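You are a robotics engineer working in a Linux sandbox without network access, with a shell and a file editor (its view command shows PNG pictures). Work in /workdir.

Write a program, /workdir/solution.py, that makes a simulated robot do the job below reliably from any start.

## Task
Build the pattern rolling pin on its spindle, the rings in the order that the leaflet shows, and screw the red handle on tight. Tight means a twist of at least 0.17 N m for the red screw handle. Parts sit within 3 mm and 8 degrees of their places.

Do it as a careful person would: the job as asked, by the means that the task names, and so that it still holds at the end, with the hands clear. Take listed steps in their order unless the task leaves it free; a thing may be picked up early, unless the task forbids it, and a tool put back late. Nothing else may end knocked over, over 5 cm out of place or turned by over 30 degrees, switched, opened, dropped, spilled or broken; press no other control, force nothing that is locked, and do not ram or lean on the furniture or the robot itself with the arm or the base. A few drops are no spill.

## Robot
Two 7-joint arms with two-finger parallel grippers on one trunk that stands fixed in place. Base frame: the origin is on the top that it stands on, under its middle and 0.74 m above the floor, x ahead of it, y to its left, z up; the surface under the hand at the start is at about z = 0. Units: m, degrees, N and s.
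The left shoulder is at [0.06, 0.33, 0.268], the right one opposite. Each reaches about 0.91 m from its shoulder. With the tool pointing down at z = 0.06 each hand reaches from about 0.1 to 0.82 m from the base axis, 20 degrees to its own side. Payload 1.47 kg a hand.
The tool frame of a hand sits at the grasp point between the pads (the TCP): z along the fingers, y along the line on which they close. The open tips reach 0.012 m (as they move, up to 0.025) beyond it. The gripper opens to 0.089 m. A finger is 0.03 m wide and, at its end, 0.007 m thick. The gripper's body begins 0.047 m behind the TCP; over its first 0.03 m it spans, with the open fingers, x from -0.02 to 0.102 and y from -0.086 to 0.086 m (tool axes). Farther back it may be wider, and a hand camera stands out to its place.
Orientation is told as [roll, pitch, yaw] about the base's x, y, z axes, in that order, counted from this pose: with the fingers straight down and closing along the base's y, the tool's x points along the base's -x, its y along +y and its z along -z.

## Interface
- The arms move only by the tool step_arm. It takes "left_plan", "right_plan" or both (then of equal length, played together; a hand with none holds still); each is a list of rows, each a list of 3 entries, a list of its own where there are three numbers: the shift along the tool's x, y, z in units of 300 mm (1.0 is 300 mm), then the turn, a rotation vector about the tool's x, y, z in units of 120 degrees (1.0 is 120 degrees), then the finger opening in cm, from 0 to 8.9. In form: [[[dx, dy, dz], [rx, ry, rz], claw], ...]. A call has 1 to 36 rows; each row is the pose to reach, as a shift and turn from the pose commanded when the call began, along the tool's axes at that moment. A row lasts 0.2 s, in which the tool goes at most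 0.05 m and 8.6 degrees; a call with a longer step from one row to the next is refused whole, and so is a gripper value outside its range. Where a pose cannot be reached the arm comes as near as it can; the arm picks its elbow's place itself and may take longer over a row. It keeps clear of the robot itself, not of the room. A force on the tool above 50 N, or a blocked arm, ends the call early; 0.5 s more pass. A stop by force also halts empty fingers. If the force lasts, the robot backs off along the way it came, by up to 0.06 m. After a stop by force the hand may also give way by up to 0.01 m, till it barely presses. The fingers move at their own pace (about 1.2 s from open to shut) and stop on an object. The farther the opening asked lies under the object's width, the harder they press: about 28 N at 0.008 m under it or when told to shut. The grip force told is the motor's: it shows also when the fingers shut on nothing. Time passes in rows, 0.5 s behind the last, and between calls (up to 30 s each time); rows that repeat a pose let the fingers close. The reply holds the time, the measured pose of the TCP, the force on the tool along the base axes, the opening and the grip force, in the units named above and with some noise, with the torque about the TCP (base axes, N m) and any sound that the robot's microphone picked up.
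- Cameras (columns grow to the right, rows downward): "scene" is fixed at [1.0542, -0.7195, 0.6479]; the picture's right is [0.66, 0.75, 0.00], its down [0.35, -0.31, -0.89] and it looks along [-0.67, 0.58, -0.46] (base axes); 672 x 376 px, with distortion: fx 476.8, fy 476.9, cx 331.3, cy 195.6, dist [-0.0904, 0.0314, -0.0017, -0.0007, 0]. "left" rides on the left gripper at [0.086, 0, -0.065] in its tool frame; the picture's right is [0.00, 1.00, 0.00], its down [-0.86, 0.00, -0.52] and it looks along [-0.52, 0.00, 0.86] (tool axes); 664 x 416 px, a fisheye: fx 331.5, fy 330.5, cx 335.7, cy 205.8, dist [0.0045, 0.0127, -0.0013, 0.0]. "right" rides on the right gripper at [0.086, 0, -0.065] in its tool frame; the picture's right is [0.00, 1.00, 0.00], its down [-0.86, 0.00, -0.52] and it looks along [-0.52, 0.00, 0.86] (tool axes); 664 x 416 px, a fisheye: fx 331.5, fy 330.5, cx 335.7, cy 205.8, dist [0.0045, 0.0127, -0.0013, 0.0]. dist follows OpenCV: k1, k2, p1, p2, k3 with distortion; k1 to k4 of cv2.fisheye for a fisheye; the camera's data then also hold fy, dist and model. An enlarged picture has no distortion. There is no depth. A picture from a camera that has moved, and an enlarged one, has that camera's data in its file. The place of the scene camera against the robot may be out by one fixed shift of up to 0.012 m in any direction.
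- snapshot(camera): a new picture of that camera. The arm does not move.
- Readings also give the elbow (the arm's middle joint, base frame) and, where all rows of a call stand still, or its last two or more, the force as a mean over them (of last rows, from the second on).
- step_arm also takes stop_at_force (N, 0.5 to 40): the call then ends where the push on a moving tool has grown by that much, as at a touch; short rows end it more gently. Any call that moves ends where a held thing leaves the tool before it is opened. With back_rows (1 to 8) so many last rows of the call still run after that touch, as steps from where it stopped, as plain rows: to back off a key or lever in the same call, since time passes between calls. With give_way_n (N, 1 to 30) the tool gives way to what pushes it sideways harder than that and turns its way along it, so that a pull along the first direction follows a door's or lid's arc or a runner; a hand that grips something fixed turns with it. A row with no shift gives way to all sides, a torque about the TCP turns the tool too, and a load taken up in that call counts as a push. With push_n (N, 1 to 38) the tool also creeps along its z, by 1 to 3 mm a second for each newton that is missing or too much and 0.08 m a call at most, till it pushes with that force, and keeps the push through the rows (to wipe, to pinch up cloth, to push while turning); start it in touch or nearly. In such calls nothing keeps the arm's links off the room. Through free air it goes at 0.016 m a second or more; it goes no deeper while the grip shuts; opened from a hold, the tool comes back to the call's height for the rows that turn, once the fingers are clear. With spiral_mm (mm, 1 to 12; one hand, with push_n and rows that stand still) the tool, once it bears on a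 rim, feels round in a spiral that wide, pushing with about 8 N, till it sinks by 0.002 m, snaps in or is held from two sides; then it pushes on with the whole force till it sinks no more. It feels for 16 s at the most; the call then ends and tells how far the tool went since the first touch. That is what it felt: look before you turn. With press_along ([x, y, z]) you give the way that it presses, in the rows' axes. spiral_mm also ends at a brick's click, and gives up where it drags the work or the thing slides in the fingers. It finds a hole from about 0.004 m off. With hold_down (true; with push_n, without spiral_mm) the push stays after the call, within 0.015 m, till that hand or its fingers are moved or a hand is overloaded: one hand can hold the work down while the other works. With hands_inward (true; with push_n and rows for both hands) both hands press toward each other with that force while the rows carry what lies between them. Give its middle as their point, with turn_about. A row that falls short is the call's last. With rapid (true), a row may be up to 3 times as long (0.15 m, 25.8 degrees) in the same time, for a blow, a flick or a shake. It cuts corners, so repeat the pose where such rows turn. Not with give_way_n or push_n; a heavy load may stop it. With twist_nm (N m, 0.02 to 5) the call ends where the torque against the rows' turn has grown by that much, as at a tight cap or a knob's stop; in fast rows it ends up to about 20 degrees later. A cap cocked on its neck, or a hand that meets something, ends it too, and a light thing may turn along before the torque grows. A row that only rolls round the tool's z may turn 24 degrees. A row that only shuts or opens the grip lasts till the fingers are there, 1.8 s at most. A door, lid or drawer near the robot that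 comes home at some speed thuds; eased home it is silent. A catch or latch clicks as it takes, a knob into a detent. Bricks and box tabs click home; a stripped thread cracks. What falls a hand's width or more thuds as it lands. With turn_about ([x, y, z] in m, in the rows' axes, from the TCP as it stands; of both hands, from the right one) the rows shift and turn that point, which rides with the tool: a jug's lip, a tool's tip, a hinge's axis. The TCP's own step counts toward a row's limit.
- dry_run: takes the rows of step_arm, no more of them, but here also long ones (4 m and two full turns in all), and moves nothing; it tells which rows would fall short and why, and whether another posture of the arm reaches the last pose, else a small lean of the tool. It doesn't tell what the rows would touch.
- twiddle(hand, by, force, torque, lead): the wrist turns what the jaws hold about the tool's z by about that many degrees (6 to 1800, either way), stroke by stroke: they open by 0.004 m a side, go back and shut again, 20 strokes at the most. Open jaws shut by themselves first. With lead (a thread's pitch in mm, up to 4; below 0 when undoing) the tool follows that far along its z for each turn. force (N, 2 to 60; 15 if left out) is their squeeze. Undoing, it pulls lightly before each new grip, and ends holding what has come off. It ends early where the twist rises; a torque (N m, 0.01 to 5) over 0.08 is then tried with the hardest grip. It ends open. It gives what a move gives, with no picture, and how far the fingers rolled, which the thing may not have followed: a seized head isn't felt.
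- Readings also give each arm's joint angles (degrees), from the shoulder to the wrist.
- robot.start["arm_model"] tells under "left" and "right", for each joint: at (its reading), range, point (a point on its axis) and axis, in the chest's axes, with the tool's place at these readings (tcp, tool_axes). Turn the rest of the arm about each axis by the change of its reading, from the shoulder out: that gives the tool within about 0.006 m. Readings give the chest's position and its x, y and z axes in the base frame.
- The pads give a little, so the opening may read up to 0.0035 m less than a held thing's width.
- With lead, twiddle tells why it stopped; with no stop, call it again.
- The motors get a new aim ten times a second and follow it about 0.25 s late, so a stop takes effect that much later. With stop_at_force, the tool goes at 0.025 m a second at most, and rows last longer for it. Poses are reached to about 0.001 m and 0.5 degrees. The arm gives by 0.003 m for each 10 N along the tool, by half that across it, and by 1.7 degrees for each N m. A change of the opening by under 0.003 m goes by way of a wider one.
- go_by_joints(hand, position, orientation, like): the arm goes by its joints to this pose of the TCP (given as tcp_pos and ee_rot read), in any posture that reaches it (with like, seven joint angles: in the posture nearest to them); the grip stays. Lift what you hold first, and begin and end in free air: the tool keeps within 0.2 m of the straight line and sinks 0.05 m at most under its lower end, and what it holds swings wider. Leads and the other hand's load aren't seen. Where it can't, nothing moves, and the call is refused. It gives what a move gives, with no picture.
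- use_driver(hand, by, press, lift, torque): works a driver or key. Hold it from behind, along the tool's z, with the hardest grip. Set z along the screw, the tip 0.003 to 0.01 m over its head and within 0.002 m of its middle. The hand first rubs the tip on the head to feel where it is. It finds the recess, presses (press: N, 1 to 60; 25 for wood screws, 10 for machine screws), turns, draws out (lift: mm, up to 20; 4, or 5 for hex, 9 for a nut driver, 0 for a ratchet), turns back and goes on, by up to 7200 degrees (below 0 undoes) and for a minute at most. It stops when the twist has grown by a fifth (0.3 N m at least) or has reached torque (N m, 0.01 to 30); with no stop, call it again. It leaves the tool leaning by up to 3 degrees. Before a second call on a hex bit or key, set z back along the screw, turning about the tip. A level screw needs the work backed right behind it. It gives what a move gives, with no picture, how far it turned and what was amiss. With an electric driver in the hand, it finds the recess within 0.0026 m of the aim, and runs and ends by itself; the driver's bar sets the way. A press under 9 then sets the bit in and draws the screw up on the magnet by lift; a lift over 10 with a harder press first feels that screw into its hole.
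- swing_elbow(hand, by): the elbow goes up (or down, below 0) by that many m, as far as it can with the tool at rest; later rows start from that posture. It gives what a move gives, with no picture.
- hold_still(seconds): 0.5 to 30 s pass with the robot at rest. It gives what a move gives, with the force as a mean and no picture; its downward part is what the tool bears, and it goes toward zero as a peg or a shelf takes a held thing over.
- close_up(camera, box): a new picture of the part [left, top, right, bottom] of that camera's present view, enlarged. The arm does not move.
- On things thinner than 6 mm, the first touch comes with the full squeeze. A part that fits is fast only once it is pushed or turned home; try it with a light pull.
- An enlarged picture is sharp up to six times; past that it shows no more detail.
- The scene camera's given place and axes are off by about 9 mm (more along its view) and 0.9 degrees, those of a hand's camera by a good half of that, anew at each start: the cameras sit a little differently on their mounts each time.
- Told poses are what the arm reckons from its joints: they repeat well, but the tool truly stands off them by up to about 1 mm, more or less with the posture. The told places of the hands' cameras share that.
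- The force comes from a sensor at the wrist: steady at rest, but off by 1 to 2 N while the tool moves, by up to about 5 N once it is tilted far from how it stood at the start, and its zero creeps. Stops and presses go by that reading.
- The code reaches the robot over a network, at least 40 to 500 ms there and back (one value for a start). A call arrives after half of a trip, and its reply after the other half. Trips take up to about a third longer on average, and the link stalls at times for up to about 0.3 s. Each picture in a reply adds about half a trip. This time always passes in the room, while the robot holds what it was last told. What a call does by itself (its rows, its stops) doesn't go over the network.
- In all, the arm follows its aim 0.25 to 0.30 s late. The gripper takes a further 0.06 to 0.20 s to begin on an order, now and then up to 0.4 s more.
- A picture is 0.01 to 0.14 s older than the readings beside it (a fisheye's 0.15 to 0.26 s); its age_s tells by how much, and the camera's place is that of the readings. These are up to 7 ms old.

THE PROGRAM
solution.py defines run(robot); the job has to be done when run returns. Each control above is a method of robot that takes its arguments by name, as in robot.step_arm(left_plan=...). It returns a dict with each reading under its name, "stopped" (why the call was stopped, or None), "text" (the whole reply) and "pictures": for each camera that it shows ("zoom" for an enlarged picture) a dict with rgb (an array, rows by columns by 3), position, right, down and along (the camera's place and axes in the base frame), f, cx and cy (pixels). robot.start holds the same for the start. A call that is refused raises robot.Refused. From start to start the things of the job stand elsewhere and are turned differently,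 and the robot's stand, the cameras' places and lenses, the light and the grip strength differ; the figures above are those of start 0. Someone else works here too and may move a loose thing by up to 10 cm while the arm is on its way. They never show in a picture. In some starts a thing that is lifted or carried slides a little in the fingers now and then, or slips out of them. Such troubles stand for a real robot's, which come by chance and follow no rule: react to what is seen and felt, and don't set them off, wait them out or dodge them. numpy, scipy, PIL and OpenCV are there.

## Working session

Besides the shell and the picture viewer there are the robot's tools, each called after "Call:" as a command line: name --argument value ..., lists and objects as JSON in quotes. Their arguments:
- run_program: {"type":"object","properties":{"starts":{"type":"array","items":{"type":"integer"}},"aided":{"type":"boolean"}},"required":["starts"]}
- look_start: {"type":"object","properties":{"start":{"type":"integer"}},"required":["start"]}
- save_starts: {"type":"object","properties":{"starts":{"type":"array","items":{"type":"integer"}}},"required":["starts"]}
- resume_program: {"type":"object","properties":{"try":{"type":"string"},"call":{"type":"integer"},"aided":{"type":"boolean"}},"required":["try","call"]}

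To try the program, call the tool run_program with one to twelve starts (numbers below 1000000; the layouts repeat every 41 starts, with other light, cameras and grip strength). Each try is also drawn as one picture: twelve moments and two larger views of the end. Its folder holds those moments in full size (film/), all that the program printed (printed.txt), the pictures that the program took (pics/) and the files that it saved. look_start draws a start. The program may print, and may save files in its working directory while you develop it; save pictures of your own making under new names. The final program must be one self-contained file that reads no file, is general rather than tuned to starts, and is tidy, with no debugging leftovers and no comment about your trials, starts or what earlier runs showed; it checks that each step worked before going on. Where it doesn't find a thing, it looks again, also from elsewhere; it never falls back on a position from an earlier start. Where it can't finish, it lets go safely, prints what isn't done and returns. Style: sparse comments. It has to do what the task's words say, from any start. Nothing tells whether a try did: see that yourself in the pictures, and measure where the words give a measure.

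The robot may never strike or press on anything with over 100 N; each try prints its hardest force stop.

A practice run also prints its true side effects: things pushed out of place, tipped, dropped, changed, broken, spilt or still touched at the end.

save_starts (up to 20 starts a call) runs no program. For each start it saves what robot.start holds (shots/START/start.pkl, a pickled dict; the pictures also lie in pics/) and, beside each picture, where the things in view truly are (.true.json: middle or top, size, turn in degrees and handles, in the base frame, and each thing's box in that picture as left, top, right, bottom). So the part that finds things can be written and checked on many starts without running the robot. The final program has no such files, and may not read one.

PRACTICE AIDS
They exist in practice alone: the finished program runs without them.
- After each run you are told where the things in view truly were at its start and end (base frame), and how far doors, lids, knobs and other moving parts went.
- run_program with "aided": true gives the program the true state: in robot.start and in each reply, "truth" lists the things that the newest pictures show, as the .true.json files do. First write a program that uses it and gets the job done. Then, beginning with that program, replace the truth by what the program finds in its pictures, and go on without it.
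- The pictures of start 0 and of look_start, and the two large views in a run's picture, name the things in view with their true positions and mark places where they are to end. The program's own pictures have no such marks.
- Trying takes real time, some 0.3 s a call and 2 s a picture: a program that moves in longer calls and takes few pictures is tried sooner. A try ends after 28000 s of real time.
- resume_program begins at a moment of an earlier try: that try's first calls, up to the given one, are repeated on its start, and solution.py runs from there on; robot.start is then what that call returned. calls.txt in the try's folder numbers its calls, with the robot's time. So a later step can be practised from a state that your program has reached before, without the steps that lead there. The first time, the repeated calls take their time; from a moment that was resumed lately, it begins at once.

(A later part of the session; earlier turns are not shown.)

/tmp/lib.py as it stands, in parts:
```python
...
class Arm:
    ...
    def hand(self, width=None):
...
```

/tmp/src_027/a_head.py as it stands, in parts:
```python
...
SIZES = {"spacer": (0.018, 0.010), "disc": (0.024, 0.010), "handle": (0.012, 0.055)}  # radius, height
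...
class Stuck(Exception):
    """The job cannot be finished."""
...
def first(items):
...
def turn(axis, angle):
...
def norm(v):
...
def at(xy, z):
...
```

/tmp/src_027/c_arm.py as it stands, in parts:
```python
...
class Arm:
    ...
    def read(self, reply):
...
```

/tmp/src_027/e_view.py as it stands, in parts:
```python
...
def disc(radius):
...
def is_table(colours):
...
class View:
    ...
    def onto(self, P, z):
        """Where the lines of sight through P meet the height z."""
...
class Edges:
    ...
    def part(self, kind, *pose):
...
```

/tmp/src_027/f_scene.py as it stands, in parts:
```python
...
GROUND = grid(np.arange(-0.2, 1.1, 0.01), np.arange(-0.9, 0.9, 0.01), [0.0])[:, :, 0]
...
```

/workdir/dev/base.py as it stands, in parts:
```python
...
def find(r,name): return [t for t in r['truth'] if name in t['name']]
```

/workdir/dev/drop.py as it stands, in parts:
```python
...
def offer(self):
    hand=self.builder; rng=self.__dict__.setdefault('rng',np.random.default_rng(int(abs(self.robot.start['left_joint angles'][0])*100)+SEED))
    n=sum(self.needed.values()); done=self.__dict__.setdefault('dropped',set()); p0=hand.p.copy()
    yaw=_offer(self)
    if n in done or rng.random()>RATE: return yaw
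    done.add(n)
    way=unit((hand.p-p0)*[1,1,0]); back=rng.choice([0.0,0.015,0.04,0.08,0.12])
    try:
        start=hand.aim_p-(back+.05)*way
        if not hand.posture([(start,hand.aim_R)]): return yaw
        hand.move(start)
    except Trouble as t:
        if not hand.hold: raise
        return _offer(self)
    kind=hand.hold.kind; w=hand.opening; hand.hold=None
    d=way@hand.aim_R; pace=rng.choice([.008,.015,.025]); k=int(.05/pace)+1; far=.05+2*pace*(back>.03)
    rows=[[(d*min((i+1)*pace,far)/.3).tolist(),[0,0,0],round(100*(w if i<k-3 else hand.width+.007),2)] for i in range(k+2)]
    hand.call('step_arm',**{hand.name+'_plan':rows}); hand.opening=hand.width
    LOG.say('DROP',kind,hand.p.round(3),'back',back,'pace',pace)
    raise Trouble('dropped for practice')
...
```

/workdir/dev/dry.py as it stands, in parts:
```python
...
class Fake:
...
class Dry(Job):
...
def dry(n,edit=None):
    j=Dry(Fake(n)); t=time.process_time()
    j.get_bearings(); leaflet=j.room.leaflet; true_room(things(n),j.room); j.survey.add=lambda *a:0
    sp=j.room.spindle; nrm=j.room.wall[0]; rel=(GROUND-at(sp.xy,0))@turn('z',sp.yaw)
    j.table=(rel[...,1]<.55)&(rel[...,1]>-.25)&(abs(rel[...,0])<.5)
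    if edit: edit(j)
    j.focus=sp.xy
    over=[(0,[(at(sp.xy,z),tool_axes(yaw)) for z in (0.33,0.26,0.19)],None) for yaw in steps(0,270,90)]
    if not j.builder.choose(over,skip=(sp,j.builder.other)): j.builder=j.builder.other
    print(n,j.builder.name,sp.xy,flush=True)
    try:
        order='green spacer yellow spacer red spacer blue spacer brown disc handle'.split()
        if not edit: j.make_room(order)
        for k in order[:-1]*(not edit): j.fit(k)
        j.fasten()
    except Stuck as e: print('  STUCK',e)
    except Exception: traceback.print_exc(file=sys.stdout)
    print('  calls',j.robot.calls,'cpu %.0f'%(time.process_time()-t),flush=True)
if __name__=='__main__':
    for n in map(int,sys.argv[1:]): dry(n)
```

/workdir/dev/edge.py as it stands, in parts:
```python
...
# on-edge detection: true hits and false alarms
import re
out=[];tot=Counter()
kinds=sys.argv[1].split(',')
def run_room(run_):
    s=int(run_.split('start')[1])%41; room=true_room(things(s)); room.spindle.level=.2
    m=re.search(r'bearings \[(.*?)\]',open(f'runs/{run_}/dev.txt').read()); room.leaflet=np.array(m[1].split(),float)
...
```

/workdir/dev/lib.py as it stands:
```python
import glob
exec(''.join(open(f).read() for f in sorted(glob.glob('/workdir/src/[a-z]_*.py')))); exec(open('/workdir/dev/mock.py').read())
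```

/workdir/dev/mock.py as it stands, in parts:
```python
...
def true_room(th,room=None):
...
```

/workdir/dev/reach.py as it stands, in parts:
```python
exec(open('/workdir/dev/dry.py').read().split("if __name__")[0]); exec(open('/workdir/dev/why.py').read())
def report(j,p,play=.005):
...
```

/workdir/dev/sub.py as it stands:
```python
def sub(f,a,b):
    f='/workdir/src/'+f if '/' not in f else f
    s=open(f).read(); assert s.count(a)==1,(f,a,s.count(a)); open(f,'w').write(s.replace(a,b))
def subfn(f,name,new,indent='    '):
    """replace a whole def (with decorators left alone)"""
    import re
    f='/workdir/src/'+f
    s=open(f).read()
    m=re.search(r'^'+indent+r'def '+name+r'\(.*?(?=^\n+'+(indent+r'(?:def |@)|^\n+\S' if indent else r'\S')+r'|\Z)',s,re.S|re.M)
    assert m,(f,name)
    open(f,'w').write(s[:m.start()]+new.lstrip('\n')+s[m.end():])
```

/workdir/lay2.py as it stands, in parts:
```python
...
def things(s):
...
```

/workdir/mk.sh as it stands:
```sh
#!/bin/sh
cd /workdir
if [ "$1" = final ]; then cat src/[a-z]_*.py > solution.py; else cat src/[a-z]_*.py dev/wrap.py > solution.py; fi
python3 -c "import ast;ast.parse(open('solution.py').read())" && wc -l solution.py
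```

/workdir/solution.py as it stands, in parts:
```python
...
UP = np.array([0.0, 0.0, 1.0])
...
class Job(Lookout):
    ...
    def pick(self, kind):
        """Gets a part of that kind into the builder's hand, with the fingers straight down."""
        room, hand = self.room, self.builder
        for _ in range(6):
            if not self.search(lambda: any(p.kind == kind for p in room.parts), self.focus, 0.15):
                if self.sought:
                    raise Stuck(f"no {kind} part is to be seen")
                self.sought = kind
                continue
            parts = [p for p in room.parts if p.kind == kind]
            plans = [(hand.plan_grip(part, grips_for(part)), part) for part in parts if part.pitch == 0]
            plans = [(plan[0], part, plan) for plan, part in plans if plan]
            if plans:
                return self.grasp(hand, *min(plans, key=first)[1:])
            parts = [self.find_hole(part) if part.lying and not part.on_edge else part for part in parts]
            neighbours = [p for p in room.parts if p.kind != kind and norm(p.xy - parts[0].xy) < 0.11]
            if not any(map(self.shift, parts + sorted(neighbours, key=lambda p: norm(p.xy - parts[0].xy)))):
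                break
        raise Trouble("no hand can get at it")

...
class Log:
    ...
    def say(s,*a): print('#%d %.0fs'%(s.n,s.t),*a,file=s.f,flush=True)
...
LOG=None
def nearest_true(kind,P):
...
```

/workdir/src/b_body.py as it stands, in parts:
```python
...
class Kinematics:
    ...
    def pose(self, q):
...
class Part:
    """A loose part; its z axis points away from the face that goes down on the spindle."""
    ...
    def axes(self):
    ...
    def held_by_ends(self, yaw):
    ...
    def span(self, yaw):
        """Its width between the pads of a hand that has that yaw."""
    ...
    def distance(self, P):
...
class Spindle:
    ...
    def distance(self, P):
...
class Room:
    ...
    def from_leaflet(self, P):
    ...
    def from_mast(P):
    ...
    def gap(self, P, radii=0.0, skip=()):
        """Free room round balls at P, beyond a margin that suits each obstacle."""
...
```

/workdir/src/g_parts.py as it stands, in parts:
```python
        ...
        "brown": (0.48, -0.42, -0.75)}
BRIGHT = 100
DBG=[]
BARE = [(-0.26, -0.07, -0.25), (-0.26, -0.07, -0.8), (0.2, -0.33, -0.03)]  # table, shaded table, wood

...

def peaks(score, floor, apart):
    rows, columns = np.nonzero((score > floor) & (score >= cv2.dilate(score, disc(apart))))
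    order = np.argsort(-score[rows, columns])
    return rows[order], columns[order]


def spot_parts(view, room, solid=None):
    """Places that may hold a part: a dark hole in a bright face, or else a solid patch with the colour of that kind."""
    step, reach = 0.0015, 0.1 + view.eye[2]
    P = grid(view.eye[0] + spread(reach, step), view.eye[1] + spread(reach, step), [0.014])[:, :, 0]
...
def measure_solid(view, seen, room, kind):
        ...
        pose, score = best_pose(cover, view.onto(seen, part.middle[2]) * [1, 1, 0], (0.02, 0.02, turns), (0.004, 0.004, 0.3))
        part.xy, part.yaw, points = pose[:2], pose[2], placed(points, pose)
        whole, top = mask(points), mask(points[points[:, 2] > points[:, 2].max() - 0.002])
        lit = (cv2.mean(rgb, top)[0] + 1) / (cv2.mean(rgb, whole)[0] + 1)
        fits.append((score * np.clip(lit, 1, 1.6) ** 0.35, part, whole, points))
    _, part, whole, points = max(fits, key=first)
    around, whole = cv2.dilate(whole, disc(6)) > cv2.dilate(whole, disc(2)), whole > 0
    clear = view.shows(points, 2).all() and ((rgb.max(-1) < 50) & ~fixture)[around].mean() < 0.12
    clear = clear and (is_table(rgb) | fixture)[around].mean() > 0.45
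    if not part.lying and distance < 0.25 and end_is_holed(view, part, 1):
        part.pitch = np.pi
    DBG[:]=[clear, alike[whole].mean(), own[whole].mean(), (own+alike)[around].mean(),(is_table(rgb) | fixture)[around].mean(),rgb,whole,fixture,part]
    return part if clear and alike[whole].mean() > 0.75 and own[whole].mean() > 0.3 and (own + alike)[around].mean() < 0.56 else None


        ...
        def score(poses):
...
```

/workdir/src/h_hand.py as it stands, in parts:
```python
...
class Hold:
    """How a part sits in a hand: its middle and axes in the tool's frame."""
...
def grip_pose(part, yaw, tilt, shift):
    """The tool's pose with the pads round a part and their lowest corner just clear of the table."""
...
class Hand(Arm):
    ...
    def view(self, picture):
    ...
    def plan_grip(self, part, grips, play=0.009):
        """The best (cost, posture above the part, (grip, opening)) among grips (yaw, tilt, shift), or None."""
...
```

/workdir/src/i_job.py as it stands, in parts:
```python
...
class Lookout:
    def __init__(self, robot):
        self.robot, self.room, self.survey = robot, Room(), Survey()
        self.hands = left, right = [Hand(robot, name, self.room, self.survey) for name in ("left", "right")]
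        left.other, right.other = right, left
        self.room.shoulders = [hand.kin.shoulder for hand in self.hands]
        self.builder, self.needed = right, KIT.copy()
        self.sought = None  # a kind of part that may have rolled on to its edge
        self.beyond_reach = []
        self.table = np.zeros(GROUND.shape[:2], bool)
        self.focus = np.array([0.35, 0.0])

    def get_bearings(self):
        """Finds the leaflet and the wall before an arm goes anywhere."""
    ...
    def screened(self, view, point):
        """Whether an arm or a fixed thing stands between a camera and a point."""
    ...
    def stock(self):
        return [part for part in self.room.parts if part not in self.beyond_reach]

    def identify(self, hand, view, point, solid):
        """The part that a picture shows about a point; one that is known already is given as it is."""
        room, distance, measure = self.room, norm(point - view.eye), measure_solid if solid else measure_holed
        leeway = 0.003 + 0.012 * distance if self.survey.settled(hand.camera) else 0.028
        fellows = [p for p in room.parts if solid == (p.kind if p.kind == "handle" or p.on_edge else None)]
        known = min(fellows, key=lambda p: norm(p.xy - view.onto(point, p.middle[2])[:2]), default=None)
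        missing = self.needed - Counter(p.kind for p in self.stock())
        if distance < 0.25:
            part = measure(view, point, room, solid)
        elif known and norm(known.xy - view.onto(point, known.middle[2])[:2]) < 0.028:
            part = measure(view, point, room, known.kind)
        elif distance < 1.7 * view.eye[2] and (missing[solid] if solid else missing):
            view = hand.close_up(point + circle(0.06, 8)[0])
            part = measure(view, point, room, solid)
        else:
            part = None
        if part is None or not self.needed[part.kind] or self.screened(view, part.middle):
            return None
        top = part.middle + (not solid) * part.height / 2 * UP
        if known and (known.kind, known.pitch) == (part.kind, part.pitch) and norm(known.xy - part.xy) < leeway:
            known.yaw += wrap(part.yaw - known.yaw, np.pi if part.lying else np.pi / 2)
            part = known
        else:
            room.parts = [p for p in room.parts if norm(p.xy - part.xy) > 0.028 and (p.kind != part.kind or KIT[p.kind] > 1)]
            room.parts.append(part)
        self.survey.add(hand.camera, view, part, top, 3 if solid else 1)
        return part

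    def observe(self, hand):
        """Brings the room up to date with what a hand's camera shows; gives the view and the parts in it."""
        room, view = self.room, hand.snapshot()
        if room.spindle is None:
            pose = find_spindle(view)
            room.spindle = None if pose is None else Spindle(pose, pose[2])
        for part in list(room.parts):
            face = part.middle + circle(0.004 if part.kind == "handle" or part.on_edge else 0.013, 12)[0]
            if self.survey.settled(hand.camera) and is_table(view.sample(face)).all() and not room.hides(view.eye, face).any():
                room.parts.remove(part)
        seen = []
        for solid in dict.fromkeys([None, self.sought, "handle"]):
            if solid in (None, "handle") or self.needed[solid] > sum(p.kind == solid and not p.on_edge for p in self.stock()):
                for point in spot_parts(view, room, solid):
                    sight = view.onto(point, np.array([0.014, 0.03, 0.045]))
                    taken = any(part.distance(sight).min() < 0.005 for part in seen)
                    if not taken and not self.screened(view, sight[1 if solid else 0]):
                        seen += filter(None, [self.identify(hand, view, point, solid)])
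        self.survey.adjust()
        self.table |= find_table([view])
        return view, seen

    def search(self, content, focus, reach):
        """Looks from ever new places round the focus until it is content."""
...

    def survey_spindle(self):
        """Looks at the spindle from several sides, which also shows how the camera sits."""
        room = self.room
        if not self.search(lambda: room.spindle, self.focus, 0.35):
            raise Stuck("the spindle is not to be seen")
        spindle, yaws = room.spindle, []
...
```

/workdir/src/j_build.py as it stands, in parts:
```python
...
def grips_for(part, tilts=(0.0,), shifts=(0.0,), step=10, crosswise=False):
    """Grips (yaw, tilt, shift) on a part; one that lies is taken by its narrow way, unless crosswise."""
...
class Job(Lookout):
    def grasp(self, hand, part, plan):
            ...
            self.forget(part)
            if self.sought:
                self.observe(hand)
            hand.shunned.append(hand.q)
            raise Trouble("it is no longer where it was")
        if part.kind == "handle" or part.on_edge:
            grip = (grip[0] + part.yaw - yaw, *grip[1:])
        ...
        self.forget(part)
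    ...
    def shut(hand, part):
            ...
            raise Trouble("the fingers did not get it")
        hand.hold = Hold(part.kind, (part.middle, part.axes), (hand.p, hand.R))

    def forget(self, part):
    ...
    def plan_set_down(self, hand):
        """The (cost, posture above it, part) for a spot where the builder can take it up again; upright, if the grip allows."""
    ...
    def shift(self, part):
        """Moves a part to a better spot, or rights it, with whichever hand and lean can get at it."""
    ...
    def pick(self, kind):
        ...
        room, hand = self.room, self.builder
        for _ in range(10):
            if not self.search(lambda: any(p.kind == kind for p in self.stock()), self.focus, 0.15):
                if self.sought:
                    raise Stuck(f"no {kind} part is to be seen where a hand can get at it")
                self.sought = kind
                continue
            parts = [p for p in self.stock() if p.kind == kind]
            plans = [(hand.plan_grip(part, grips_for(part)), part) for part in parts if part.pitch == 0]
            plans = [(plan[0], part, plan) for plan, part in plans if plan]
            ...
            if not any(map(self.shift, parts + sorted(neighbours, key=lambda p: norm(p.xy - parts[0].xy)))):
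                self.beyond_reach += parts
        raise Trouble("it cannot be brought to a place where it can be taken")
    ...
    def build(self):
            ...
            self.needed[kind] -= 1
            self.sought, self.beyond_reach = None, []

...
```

```bash
cat /tmp/e2.txt | cut -c1-600
```

```text
start33 549 close_up brown FALSE [0.2888 0.2864]
start33 597 close_up red FALSE [ 0.6354 -0.1382]
start38 495 snapshot brown ok [-0.8 -0.3] yaw 157 vs 58.0
start38 505 snapshot brown ok [-2.3 -0.2] yaw 150 vs 58.0
start38 526 snapshot brown ok [ 1.2 -0.2] yaw 128 vs 58.0
start38 548 snapshot brown ok [-2.3 -1.9] yaw 150 vs 58.0
start38 552 close_up brown ok [ 0.  -1.3] yaw 150 vs 58.0
start38 557 snapshot brown ok [0.4 0.8] yaw 149 vs 58.0
start8 122 snapshot disc ok [-1.2 -1.5] yaw 2 vs 90.0
start8 138 snapshot blue ok [ 0.4 -1.5] yaw 24 vs 110.0
start8 153 snapshot brown ok [-0.4 -0.8] yaw 135 vs 50.0
start8 153 snapshot disc ok [ 0.7 -2.9] yaw 177 vs 90.0
start8 153 snapshot green ok [-1.8 -1.7] yaw 93 vs 170.0
start8 153 snapshot yellow ok [-0.4 -0.4] yaw 161 vs 70.0
start8 153 snapshot blue ok [ 0.9 -2. ] yaw 17 vs 110.0
start8 154 close_up green ok [-0.1 -2.1] yaw 83 vs 170.0
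start8 159 snapshot brown ok [0.3 1. ] yaw 144 vs 50.0
start8 159 snapshot green ok [-0.8 -0.2] yaw 82 vs 170.0
start8 176 snapshot brown ok [ 2.4 -1.3] yaw 137 vs 49.0
start8 176 snapshot disc ok [ 2.4 -3.5] yaw 174 vs 90.0
start8 176 snapshot yellow ok [ 1.7 -1.3] yaw 158 vs 70.0
start8 176 snapshot blue ok [ 3.9 -2.4] yaw 8 vs 110.0
start8 181 snapshot brown ok [ 1.3 -0.8] yaw 133 vs 49.0
start8 181 snapshot disc ok [ 2.2 -2.7] yaw 175 vs 90.0
start8 181 snapshot yellow ok [ 0.7 -0.7] yaw 162 vs 70.0
start8 232 snapshot brown ok [0.3 0.5] yaw 161 vs 49.0
start8 232 snapshot disc ok [ 0.6 -2.5] yaw 176 vs 90.0
start8 232 snapshot blue ok [ 2.1 -3.3] yaw 16 vs 110.0
start8 233 close_up brown ok [-0.4 -1.7] yaw 148 vs 49.0
start8 233 close_up disc FALSE [ 0.2432 -0.1235]
start8 237 snapshot brown ok [-0.5 -0.5] yaw 134 vs 49.0
start8 237 snapshot disc ok [ 0.4 -2.9] yaw 176 vs 90.0
start8 237 snapshot yellow ok [-0.7 -0.5] yaw 162 vs 70.0
start8 237 snapshot blue ok [ 1.2 -1.4] yaw 16 vs 110.0
start8 292 close_up disc ok [ 0.9 -4. ] yaw 179 vs 90.0
start8 297 snapshot disc ok [ 0.3 -0.3] yaw 179 vs 90.0
start8 297 snapshot blue ok [-1.5 -1.3] yaw 53 vs 110.0
start8 301 snapshot brown ok [ 0.2 -0.7] yaw 134 vs 49.0
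start8 301 snapshot disc ok [ 0.8 -2.9] yaw 176 vs 90.0
start8 301 snapshot yellow ok [-0.8 -2.3] yaw 160 vs 70.0
start8 301 snapshot blue ok [ 1.1 -2. ] yaw 17 vs 110.0
start8 304 snapshot brown ok [ 0.7 -0.7] yaw 132 vs 49.0
start8 304 snapshot disc ok [ 1.4 -3.2] yaw 175 vs 90.0
start8 304 snapshot yellow ok [ 0.1 -0.9] yaw 162 vs 70.0
start8 304 snapshot blue ok [ 1.7 -2.3] yaw 18 vs 110.0
start8 307 snapshot brown ok [ 0.7 -1.2] yaw 141 vs 49.0
start8 307 snapshot yellow ok [ 1.9 -0.7] yaw 161 vs 70.0
start8 307 snapshot blue ok [ 2.  -1.7] yaw 18 vs 110.0
start8 311 snapshot brown ok [-0.6 -0.2] yaw 121 vs 49.0
start8 311 snapshot disc ok [ 0.1 -3.3] yaw 3 vs 90.0
start8 311 snapshot blue ok [ 0.2 -3.7] yaw 23 vs 110.0
start8 318 snapshot brown ok [-0.4  0.2] yaw 145 vs 49.0
start8 324 snapshot brown ok [ 0.4 -2. ] yaw 148 vs 49.0
start8 324 snapshot disc ok [ 1.6 -2.8] yaw 5 vs 90.0
start8 324 snapshot yellow ok [ 0.8 -3.6] yaw 162 vs 70.0
start8 324 snapshot blue ok [ 1.8 -1.2] yaw 28 vs 110.0
start8 326 close_up disc ok [ 1.6 -3.1] yaw 179 vs 90.0
Counter({('disc', False, False): 8558, 'disc': 5651, 'brown': 214, ('brown', False, False): 208, 'views': 63, 'red': 23, ('red', False, False): 23, ('brown', True, True): 19, 'blue': 13, ('disc', True, True): 13, ('blue', True, True): 11, 'yellow': 9, ('yellow', True, True): 8, ('brown', True, False): 3, ('green', True, True): 3, 'green': 2, ('brown', False, True): 1, ('red', False, True): 1, ('blue', False, False): 1, ('yellow', False, False): 1, ('blue', True, False): 1, ('disc', True, False): 1, ('disc', False, True): 1})
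```

View /workdir/pics/m.png

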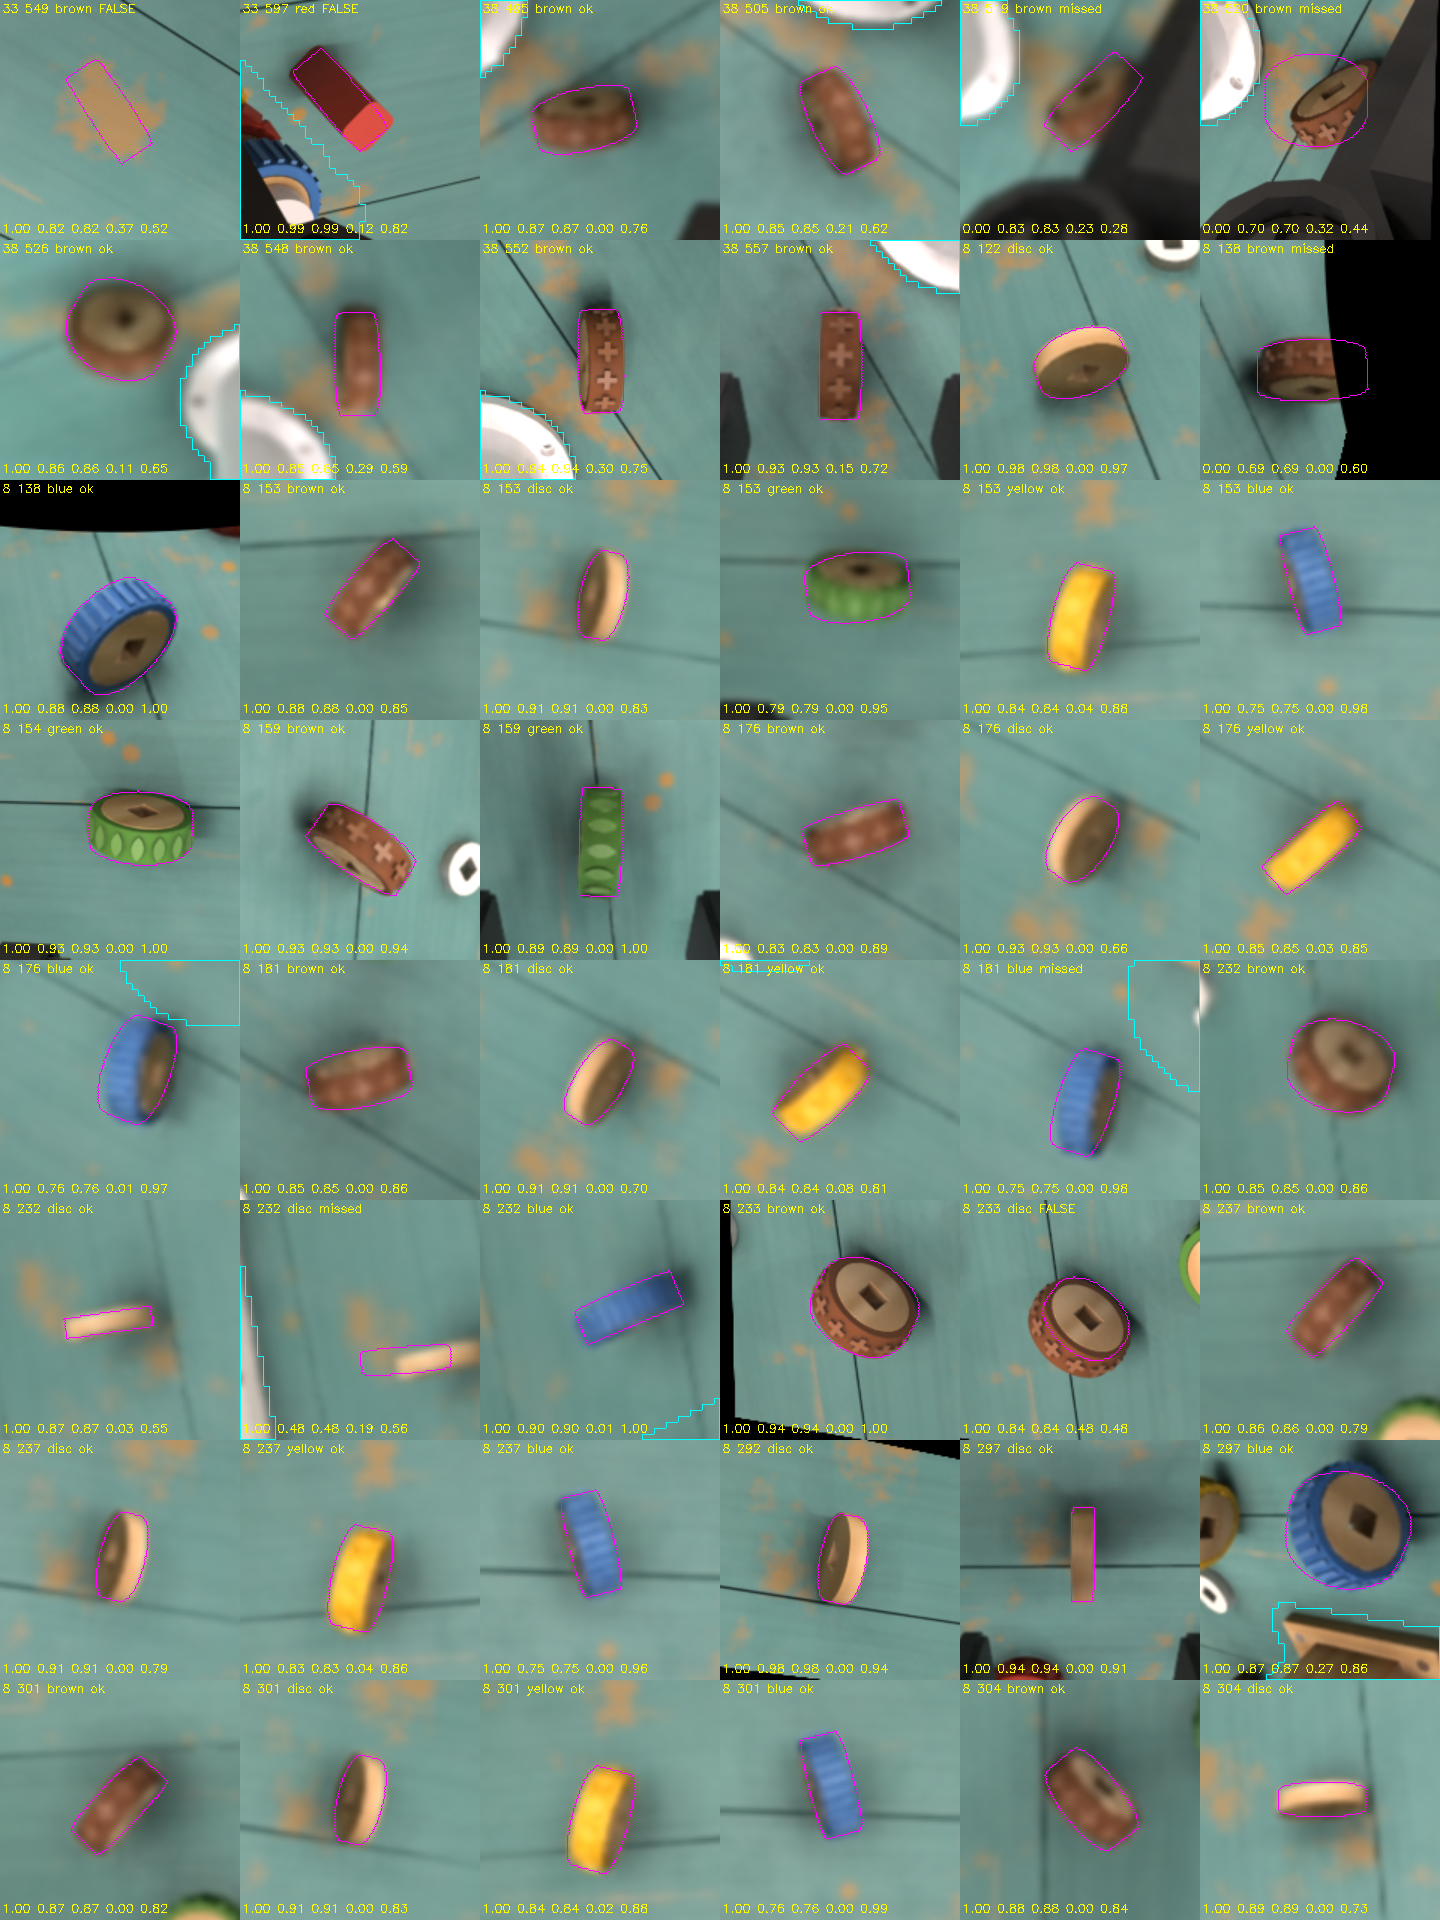

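```bash
cd /workdir; cat > /tmp/p4.py <<'E'
exec(open('/workdir/dev/sub.py').read())
subfn('g_parts.py','peaks','''
def peaks(score, floor, apart):
    """Rows and columns of the highest cells in their neighbourhoods, the best first."""
    cells, kept = np.argwhere((score > floor) & (score >= cv2.dilate(score, disc(apart)))), np.zeros((0, 2), int)
    for cell in cells[np.argsort(-score[tuple(cells.T)])]:
        if (norm(kept - cell) > apart).all():
            kept = np.r_[kept, [cell]]
    return tuple(kept.T)
''','')
sub('g_parts.py','alike[whole].mean() > 0.75 and','alike[whole].mean() > 0.7 and')
sub('i_job.py','''        self.sought = None  # a kind of part that may have rolled on to its edge
        self.beyond_reach = []
''','''        self.sought = None  # a kind of part that may have rolled on to its edge
        self.doubted, self.vain_searches = [], 0
''')
sub('i_job.py','''        return [part for part in self.room.parts if part not in self.beyond_reach]
''','''        """The parts in the room, but for those that a hand could not get at or that a closer look did not bear out."""
        return [p for p in self.room.parts if not any(p.kind == q.kind and norm(p.xy - q.xy) < 0.03 for q in self.doubted)]
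''')
sub('i_job.py','''        elif distance < 1.7 * view.eye[2] and (missing[solid] if solid else missing):
''','''        elif (distance < 1.7 * view.eye[2] and (missing[solid] if solid else missing)
              and (solid in (None, "handle") or measure(view, point, room, solid))):
''')
sub('i_job.py','''                for point in spot_parts(view, room, solid):
                    sight = view.onto(point, np.array([0.014, 0.03, 0.045]))
                    taken = any(part.distance(sight).min() < 0.005 for part in seen)
''','''                others = [] if solid in (None, "handle") else [p for p in room.parts if p.kind != solid]
                for point in spot_parts(view, room, solid):
                    sight = view.onto(point, np.array([0.014, 0.03, 0.045]))
                    taken = any(part.distance(sight).min() < 0.005 for part in seen + others)
''')
sub('i_job.py','''    def survey_spindle(self):
''','''    def find(self, kind):
        """The parts of that kind; once a search is in vain, it also seeks those on edge and gives doubted ones a new chance."""
        def found():
            return [part for part in self.stock() if part.kind == kind]

        while not self.search(found, self.focus, 0.15 + 0.05 * self.vain_searches):
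            self.sought, self.doubted = kind, []
            self.vain_searches += 1
            if self.vain_searches == 4:
                raise Stuck(f"no {kind} part is to be seen where a hand can get at it")
        return found()

    def survey_spindle(self):
''')
sub('j_build.py','''        for _ in range(10):
            if not self.search(lambda: any(p.kind == kind for p in self.stock()), self.focus, 0.15):
                if self.sought:
                    raise Stuck(f"no {kind} part is to be seen where a hand can get at it")
                self.sought = kind
                continue
            parts = [p for p in self.stock() if p.kind == kind]
''','''        for _ in range(6):
            parts = self.find(kind)
''')
sub('j_build.py','self.beyond_reach += parts','self.doubted += parts')
sub('j_build.py','self.sought, self.beyond_reach = None, []','self.sought, self.doubted, self.vain_searches = None, [], 0')
sub('j_build.py','''            if self.sought:
                self.observe(hand)
''','''            if self.sought:
                self.observe(hand)
            if part.on_edge and not any(p.kind == part.kind and norm(p.xy - aim) < 0.05 for p in self.room.parts):
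                self.doubted.append(part)
''')
E
python3 /tmp/p4.py; sed -n '/def grasp/,/def shut/p' src/j_build.py; time python3 dev/edge.py disc 028_start33:394-520 | grep -v "edge in"
```

```text
    def grasp(self, hand, part, plan):
        _, posture, (grip, width) = plan
        hand.failed_grips.append((part.xy, grip[1]))
        self.send(hand, posture)
        hand.move(opening=max(width, 0.06))
        self.focus, aim, yaw = part.xy, part.xy, part.yaw
        if part not in self.observe(hand)[1] and (part not in self.room.parts or not hand.blind_to(part, hand.p, hand.R)):
            self.forget(part)
            if self.sought:
                self.observe(hand)
            if part.on_edge and not any(p.kind == part.kind and norm(p.xy - aim) < 0.05 for p in self.room.parts):
                self.doubted.append(part)
            hand.shunned.append(hand.q)
            raise Trouble("it is no longer where it was")
        if part.kind == "handle" or part.on_edge:
            grip = (grip[0] + part.yaw - yaw, *grip[1:])
        if hand.room_for(part, grip, width) < -0.001 or norm(part.xy - aim) > 0.012:
            raise Trouble("there is no room for the fingers")
        p, R = grip_pose(part, *grip)
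        hand.move(p + HOVER * UP, R, width)
        hand.move(p, pace=0.01, stop_at_force=6)
        self.forget(part)
        if hand.p[2] > p[2] + 0.003:
            raise Trouble("the fingers met something")
        self.shut(hand, part)
        hand.failed_grips.pop()
        hand.move(hand.aim_p + HOVER * UP)

    @staticmethod
    def shut(hand, part):
Counter({('disc', False, False): 202, 'disc': 201, 'views': 18})
real	0m20.818s
user	0m20.228s
sys	0m0.815s
```

```bash
cd /workdir; cat > /tmp/p5.py <<'E'
exec(open('/workdir/dev/sub.py').read())
subfn('i_job.py','stock','''
    def in_doubt(self, part):
        """Whether no hand could get at a part there, or a closer look did not bear it out."""
        return any(part.kind == other.kind and norm(part.xy - other.xy) < 0.03 for other in self.doubted)

    def stock(self):
        return [part for part in self.room.parts if not self.in_doubt(part)]
''')
sub('i_job.py','or self.screened(view, part.middle):','or self.in_doubt(part) or self.screened(view, part.middle):')
sub('j_build.py','''        hand.hold = Hold(part.kind, (part.middle, part.axes), (hand.p, hand.R))
''','''        if part.on_edge and part.axes[:, 2] @ hand.R[:, 2] > 0:  # either face may go down
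            part.yaw += np.pi
        hand.hold = Hold(part.kind, (part.middle, part.axes), (hand.p, hand.R))
''')
E
python3 /tmp/p5.py; cat > dev/corner.py <<'E'
"""random awkward landings: is the part got at, and set down"""
exec(open('/workdir/dev/dry.py').read().split("if __name__")[0])
rng=np.random.default_rng(int(sys.argv[1])); tally=Counter()
for it in range(int(sys.argv[2])):
    n=rng.integers(40); j=Dry(Fake(n)); j.get_bearings(); true_room(things(n),j.room); sp=j.room.spindle; j.room.parts=j.room.parts[4:]; sp.level=rng.uniform(.08,.2)
    rel=(GROUND-at(sp.xy,0))@turn('z',sp.yaw); j.table=(rel[...,1]<.55)&(rel[...,1]>-.25)&(abs(rel[...,0])<.5)
    for k in range(4):
        kind=rng.choice(['red','spacer','disc','handle']); r=SIZES[kind][0]; edge=rng.random()<.3 or kind=='handle'
        while 1:
            xy=sp.xy+rng.normal(0,.2,2); p=Part(kind,xy,rng.uniform(0,6),np.pi/2*edge); P=at(xy,.01)[None]
            c={'mast':j.room.from_mast(P)[0]+.006,'leaflet':j.room.from_leaflet(P)[0],'stand':sp.distance(P)[0],'wall':j.room.wall[1]-P[0]@j.room.wall[0],'base':min(norm(xy-h.kin.shoulder[:2]) for h in j.hands)-.063}
            w=min(c,key=c.get)
            if (.03 if kind=='handle' else r)<c[w]<r+.025 and j.room.gap(P)[0]>.01 and xy[0]>-.05: break
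        j.room.parts.append(p); t=time.process_time(); b=j.builder
        res='direct' if not edge and b.plan_grip(p,grips_for(p)) else None
        if not res:
            def grasp(hand,part,plan):
                g=plan[2][0]; pose=grip_pose(part,*g); j.forget(part); j.cross=part.lying and part.held_by_ends(g[0])!=part.on_edge
                if part.on_edge and part.axes[:,2]@pose[1][:,2]>0: part.yaw+=np.pi
                hand.hold=Hold(part.kind,(part.middle,part.axes),pose); hand.width=part.span(g[0])
            def set_down(hand):
                try: j.plan_set_down(hand)
                finally: hand.hold=None
            j.grasp=grasp; j.set_down=set_down
            try: res=('cross' if j.cross else 'shift') if j.shift(p) else 'NONE'
            except Trouble as e: res='NOSPOT'
        if res[:2]=='NO': print(res,n,kind,'edge'*edge,xy.round(3),w,'%.3f'%c[w],'cpu %.0f'%(time.process_time()-t),flush=True)
        tally[res]+=1; j.forget(p)
print(sorted(tally.items()))
E
(timeout 560 python3 dev/corner.py 1 25 > /tmp/c1.txt 2>&1 &  timeout 560 python3 dev/corner.py 2 25 > /tmp/c2.txt 2>&1; wait); cat /tmp/c1.txt /tmp/c2.txt
```

```text
NONE 38 handle edge [0.005 0.25 ] base 0.034 cpu 1
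NONE 14 disc  [0.579 0.441] wall 0.039 cpu 2
NONE 30 handle edge [0.736 0.211] leaflet 0.031 cpu 0
NONE 21 red  [0.643 0.447] wall 0.033 cpu 2
NONE 15 red  [0.821 0.01 ] leaflet 0.041 cpu 2
NONE 25 handle edge [0.13  0.266] base 0.031 cpu 1
NONE 38 handle edge [ 0.137 -0.277] base 0.030 cpu 1
NONE 3 spacer  [ 0.103 -0.261] base 0.019 cpu 13
[('NONE', 8), ('cross', 5), ('direct', 26), ('shift', 61)]
NONE 23 handle edge [ 0.077 -0.033] mast 0.033 cpu 0
NONE 32 red  [0.784 0.211] leaflet 0.028 cpu 2
NONE 27 spacer  [ 0.067 -0.017] mast 0.018 cpu 2
NONE 5 disc  [0.075 0.04 ] mast 0.034 cpu 2
NONE 1 disc  [0.694 0.323] leaflet 0.026 cpu 2
NONE 38 spacer  [0.133 0.284] base 0.023 cpu 13
NONE 5 handle edge [0.159 0.331] base 0.037 cpu 1
NONE 37 handle edge [ 0.15  -0.303] base 0.031 cpu 1
NONE 18 handle edge [ 0.154 -0.343] base 0.032 cpu 1
[('NONE', 9), ('cross', 8), ('direct', 21), ('shift', 62)]
```

```bash
cd /workdir; cat dev/dryall.sh; (time python3 dev/edge.py handle 027_start1 028_start38 | grep -v "edge in" | tail -30) 2>&1 | cut -c1-300
```

```text
#!/bin/sh
cd /workdir
OMP_NUM_THREADS=1 python3 dev/dry.py $(seq 0 2 39) > /tmp/dry0.txt 2>&1 &
OMP_NUM_THREADS=1 python3 dev/dry.py $(seq 1 2 39) > /tmp/dry1.txt 2>&1; wait
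cat /tmp/dry0.txt /tmp/dry1.txt | uniq -c | sed 's/^ *1 //' | grep -v -E "^  calls .* cpu ([0-9]|1[0-9])$|^  [lr] .* c[0-4]\.. t(0|15|30) s0" | awk '{printf "%s%s", (/^[0-9]+ (right|left)/ ? "\n" : " |"), $0}' | tr -s ' ' | grep '|' | cut -c1-420
Counter({'views': 124, ('handle', True, True): 51, 'handle': 49, ('handle', True, False): 6})

real	0m18.955s
user	0m18.392s
sys	0m0.784s
```

View /workdir/pics/m.png

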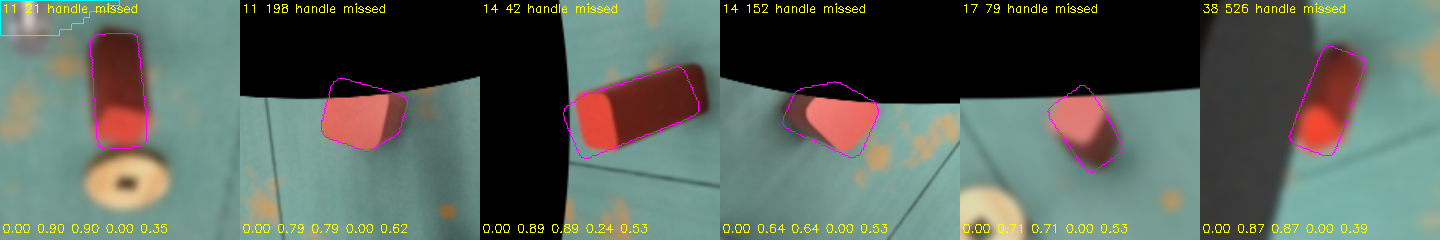

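```bash
cd /workdir; cat > /tmp/p6.py <<'E'
exec(open('/workdir/dev/sub.py').read())
sub('g_parts.py','BRIGHT = 100\nDBG=[]\n','')
sub('g_parts.py','BRIGHT','100')
s=open('/workdir/src/g_parts.py').read(); line=[l for l in s.split('\n') if 'DBG' in l][0]
sub('g_parts.py',line+'\n','')
sub('g_parts.py','''    clear = clear and (is_table(rgb) | fixture)[around].mean() > 0.45
''','''    on_table = handle or (is_table(rgb) | fixture)[around].mean() > 0.35
    stands_out = alike[whole].mean() > 0.7 and own[whole].mean() > 0.3 and (own + alike)[around].mean() < 0.56
''')
s=open('/workdir/src/g_parts.py').read(); ret=[l for l in s.split('\n') if 'return part if clear' in l][0]
sub('g_parts.py',ret,'    return part if clear and on_table and stands_out else None')
e=open('/workdir/dev/edge.py').read()
e=e.replace("import re\n","import re\nDBG=[]\nexec(open('src/g_parts.py').read().replace('    return part if clear and',%r+'\\n    return part if clear and'))\n"%line,1)
open('/workdir/dev/edge.py','w').write(e)
E
python3 /tmp/p6.py; sed -n '/^def measure_solid/,/^def end_is/p' src/g_parts.py; ./mk.sh; time dev/dryall.sh
```

```text
def measure_solid(view, seen, room, kind):
    """The handle, or another part on its edge, whose silhouette covers the coloured patch about that point; or None."""
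    step, sight, distance = 0.0008, unit(seen - view.eye), norm(seen - view.eye)
    across = unit(np.cross(view.axes[:, 1], sight))
    frame = np.array([np.cross(sight, across), across])
    P = seen + step * (grid(np.arange(160), np.arange(160)) - 80) @ frame
    rgb = view.sample(P, blur(view.rgb, max(0.4 * step * view.picture["f"] / distance, 0.8)))
    (radius, height), handle = SIZES[kind], kind == "handle"
    alike = np.maximum(likeness(kind, rgb), likeness("disc", rgb) * (kind in RINGS))
    fixture = np.kron(room.hides(view.eye, view.onto(P[2::4, 2::4], 0), -0.003), np.ones((4, 4))) > 0
    own = alike * (handle | ~fixture)
    outline = handle_outline(circle(1, 16)[1] @ turn("z", 0.2)) if handle else circle(radius - 0.001, 20)[0]
    body = np.r_[outline + height / 2 * UP, outline - height / 2 * UP]

    def mask(points):
        rays = points - view.eye
        pixels = (rays @ frame[::-1].T) * (distance / step / (rays @ sight))[:, None] + 80
        return cv2.fillConvexPoly(np.zeros((160, 160), np.uint8), cv2.convexHull(np.round(16 * pixels).astype(np.int32)), 1, shift=4)

    def cover(poses):
        return np.array([cv2.mean(worth, m)[0] * cv2.countNonZero(m) for m in map(mask, placed(points, poses))])

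    fits, worth = [], 0.8 * own + 1.2 * alike - 1
    for pitch, turns in ((np.pi / 2, 1.5), (0.0, 0.6))[:1 + handle]:
        part = Part(kind, seen, pitch=pitch, floor=room.floor(seen))
        points = body @ turn("y", pitch).T + part.middle[2] * UP
        pose, score = best_pose(cover, view.onto(seen, part.middle[2]) * [1, 1, 0], (0.02, 0.02, turns), (0.004, 0.004, 0.3))
        part.xy, part.yaw, points = pose[:2], pose[2], placed(points, pose)
        whole, top = mask(points), mask(points[points[:, 2] > points[:, 2].max() - 0.002])
        lit = (cv2.mean(rgb, top)[0] + 1) / (cv2.mean(rgb, whole)[0] + 1)
        fits.append((score * np.clip(lit, 1, 1.6) ** 0.35, part, whole, points))
    _, part, whole, points = max(fits, key=first)
    around, whole = cv2.dilate(whole, disc(6)) > cv2.dilate(whole, disc(2)), whole > 0
    clear = view.shows(points, 2).all() and ((rgb.max(-1) < 50) & ~fixture)[around].mean() < 0.12
    on_table = handle or (is_table(rgb) | fixture)[around].mean() > 0.35
    stands_out = alike[whole].mean() > 0.7 and own[whole].mean() > 0.3 and (own + alike)[around].mean() < 0.56
    if not part.lying and distance < 0.25 and end_is_holed(view, part, 1):
        part.pitch = np.pi
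    return part if clear and on_table and stands_out else None


def end_is_holed(view, part, side):
1840 solution.py
10 right [0.23 0.2 ] | l spacer [0.01 0.09] c5.8 t30 s0.0 q5/6 [-150. -16.]
30 right [0.23 0.15] | r brown [0.12 0.23] c3.7 t50 s0.0 q5/6 [117. 26.]
34 right [0.23 0.15] | l spacer [0.1 0.43] c3.1 t50 s0.0 q5/6 [-21. 85.]
38 right [0.18 0.05] | r spacer [ 0.09 -0.01] c5.6 t30 s0.0 q5/6 [40. 47.]
real	3m54.185s
user	7m22.567s
sys	0m0.903s
```

```bash
cd /workdir; sed -i 's/back=rng.choice(\[0.0,0.015,0.04,0.08,0.12\])/back=rng.choice(BACK)/' dev/drop.py; cat >> dev/drop.py <<'E'
_fit=Job.fit
def fit(self,kind):
    try: _fit(self,kind)
    except Stuck as s: print('GAVE UP',s); LOG.say('GAVE UP',s)
Job.fit=fit
_find=Job.find
def find(self,kind):
    n=LOG.n; r=_find(self,kind)
    if LOG.n>n:
        for p in r: t=nearest_true(kind,p.middle); LOG.say('FOUND',kind,p.xy,'edge'*int(p.lying),t and (t['centre'],t['tilt']))
    return r
Job.find=find
E
./mk.sh; (echo "SEED=1;RATE=0.9;BACK=[0,.008,.016,.024]"; cat dev/drop.py) >> solution.py; python3 -c "import ast;ast.parse(open('solution.py').read())"
```

```text
1840 solution.py
```

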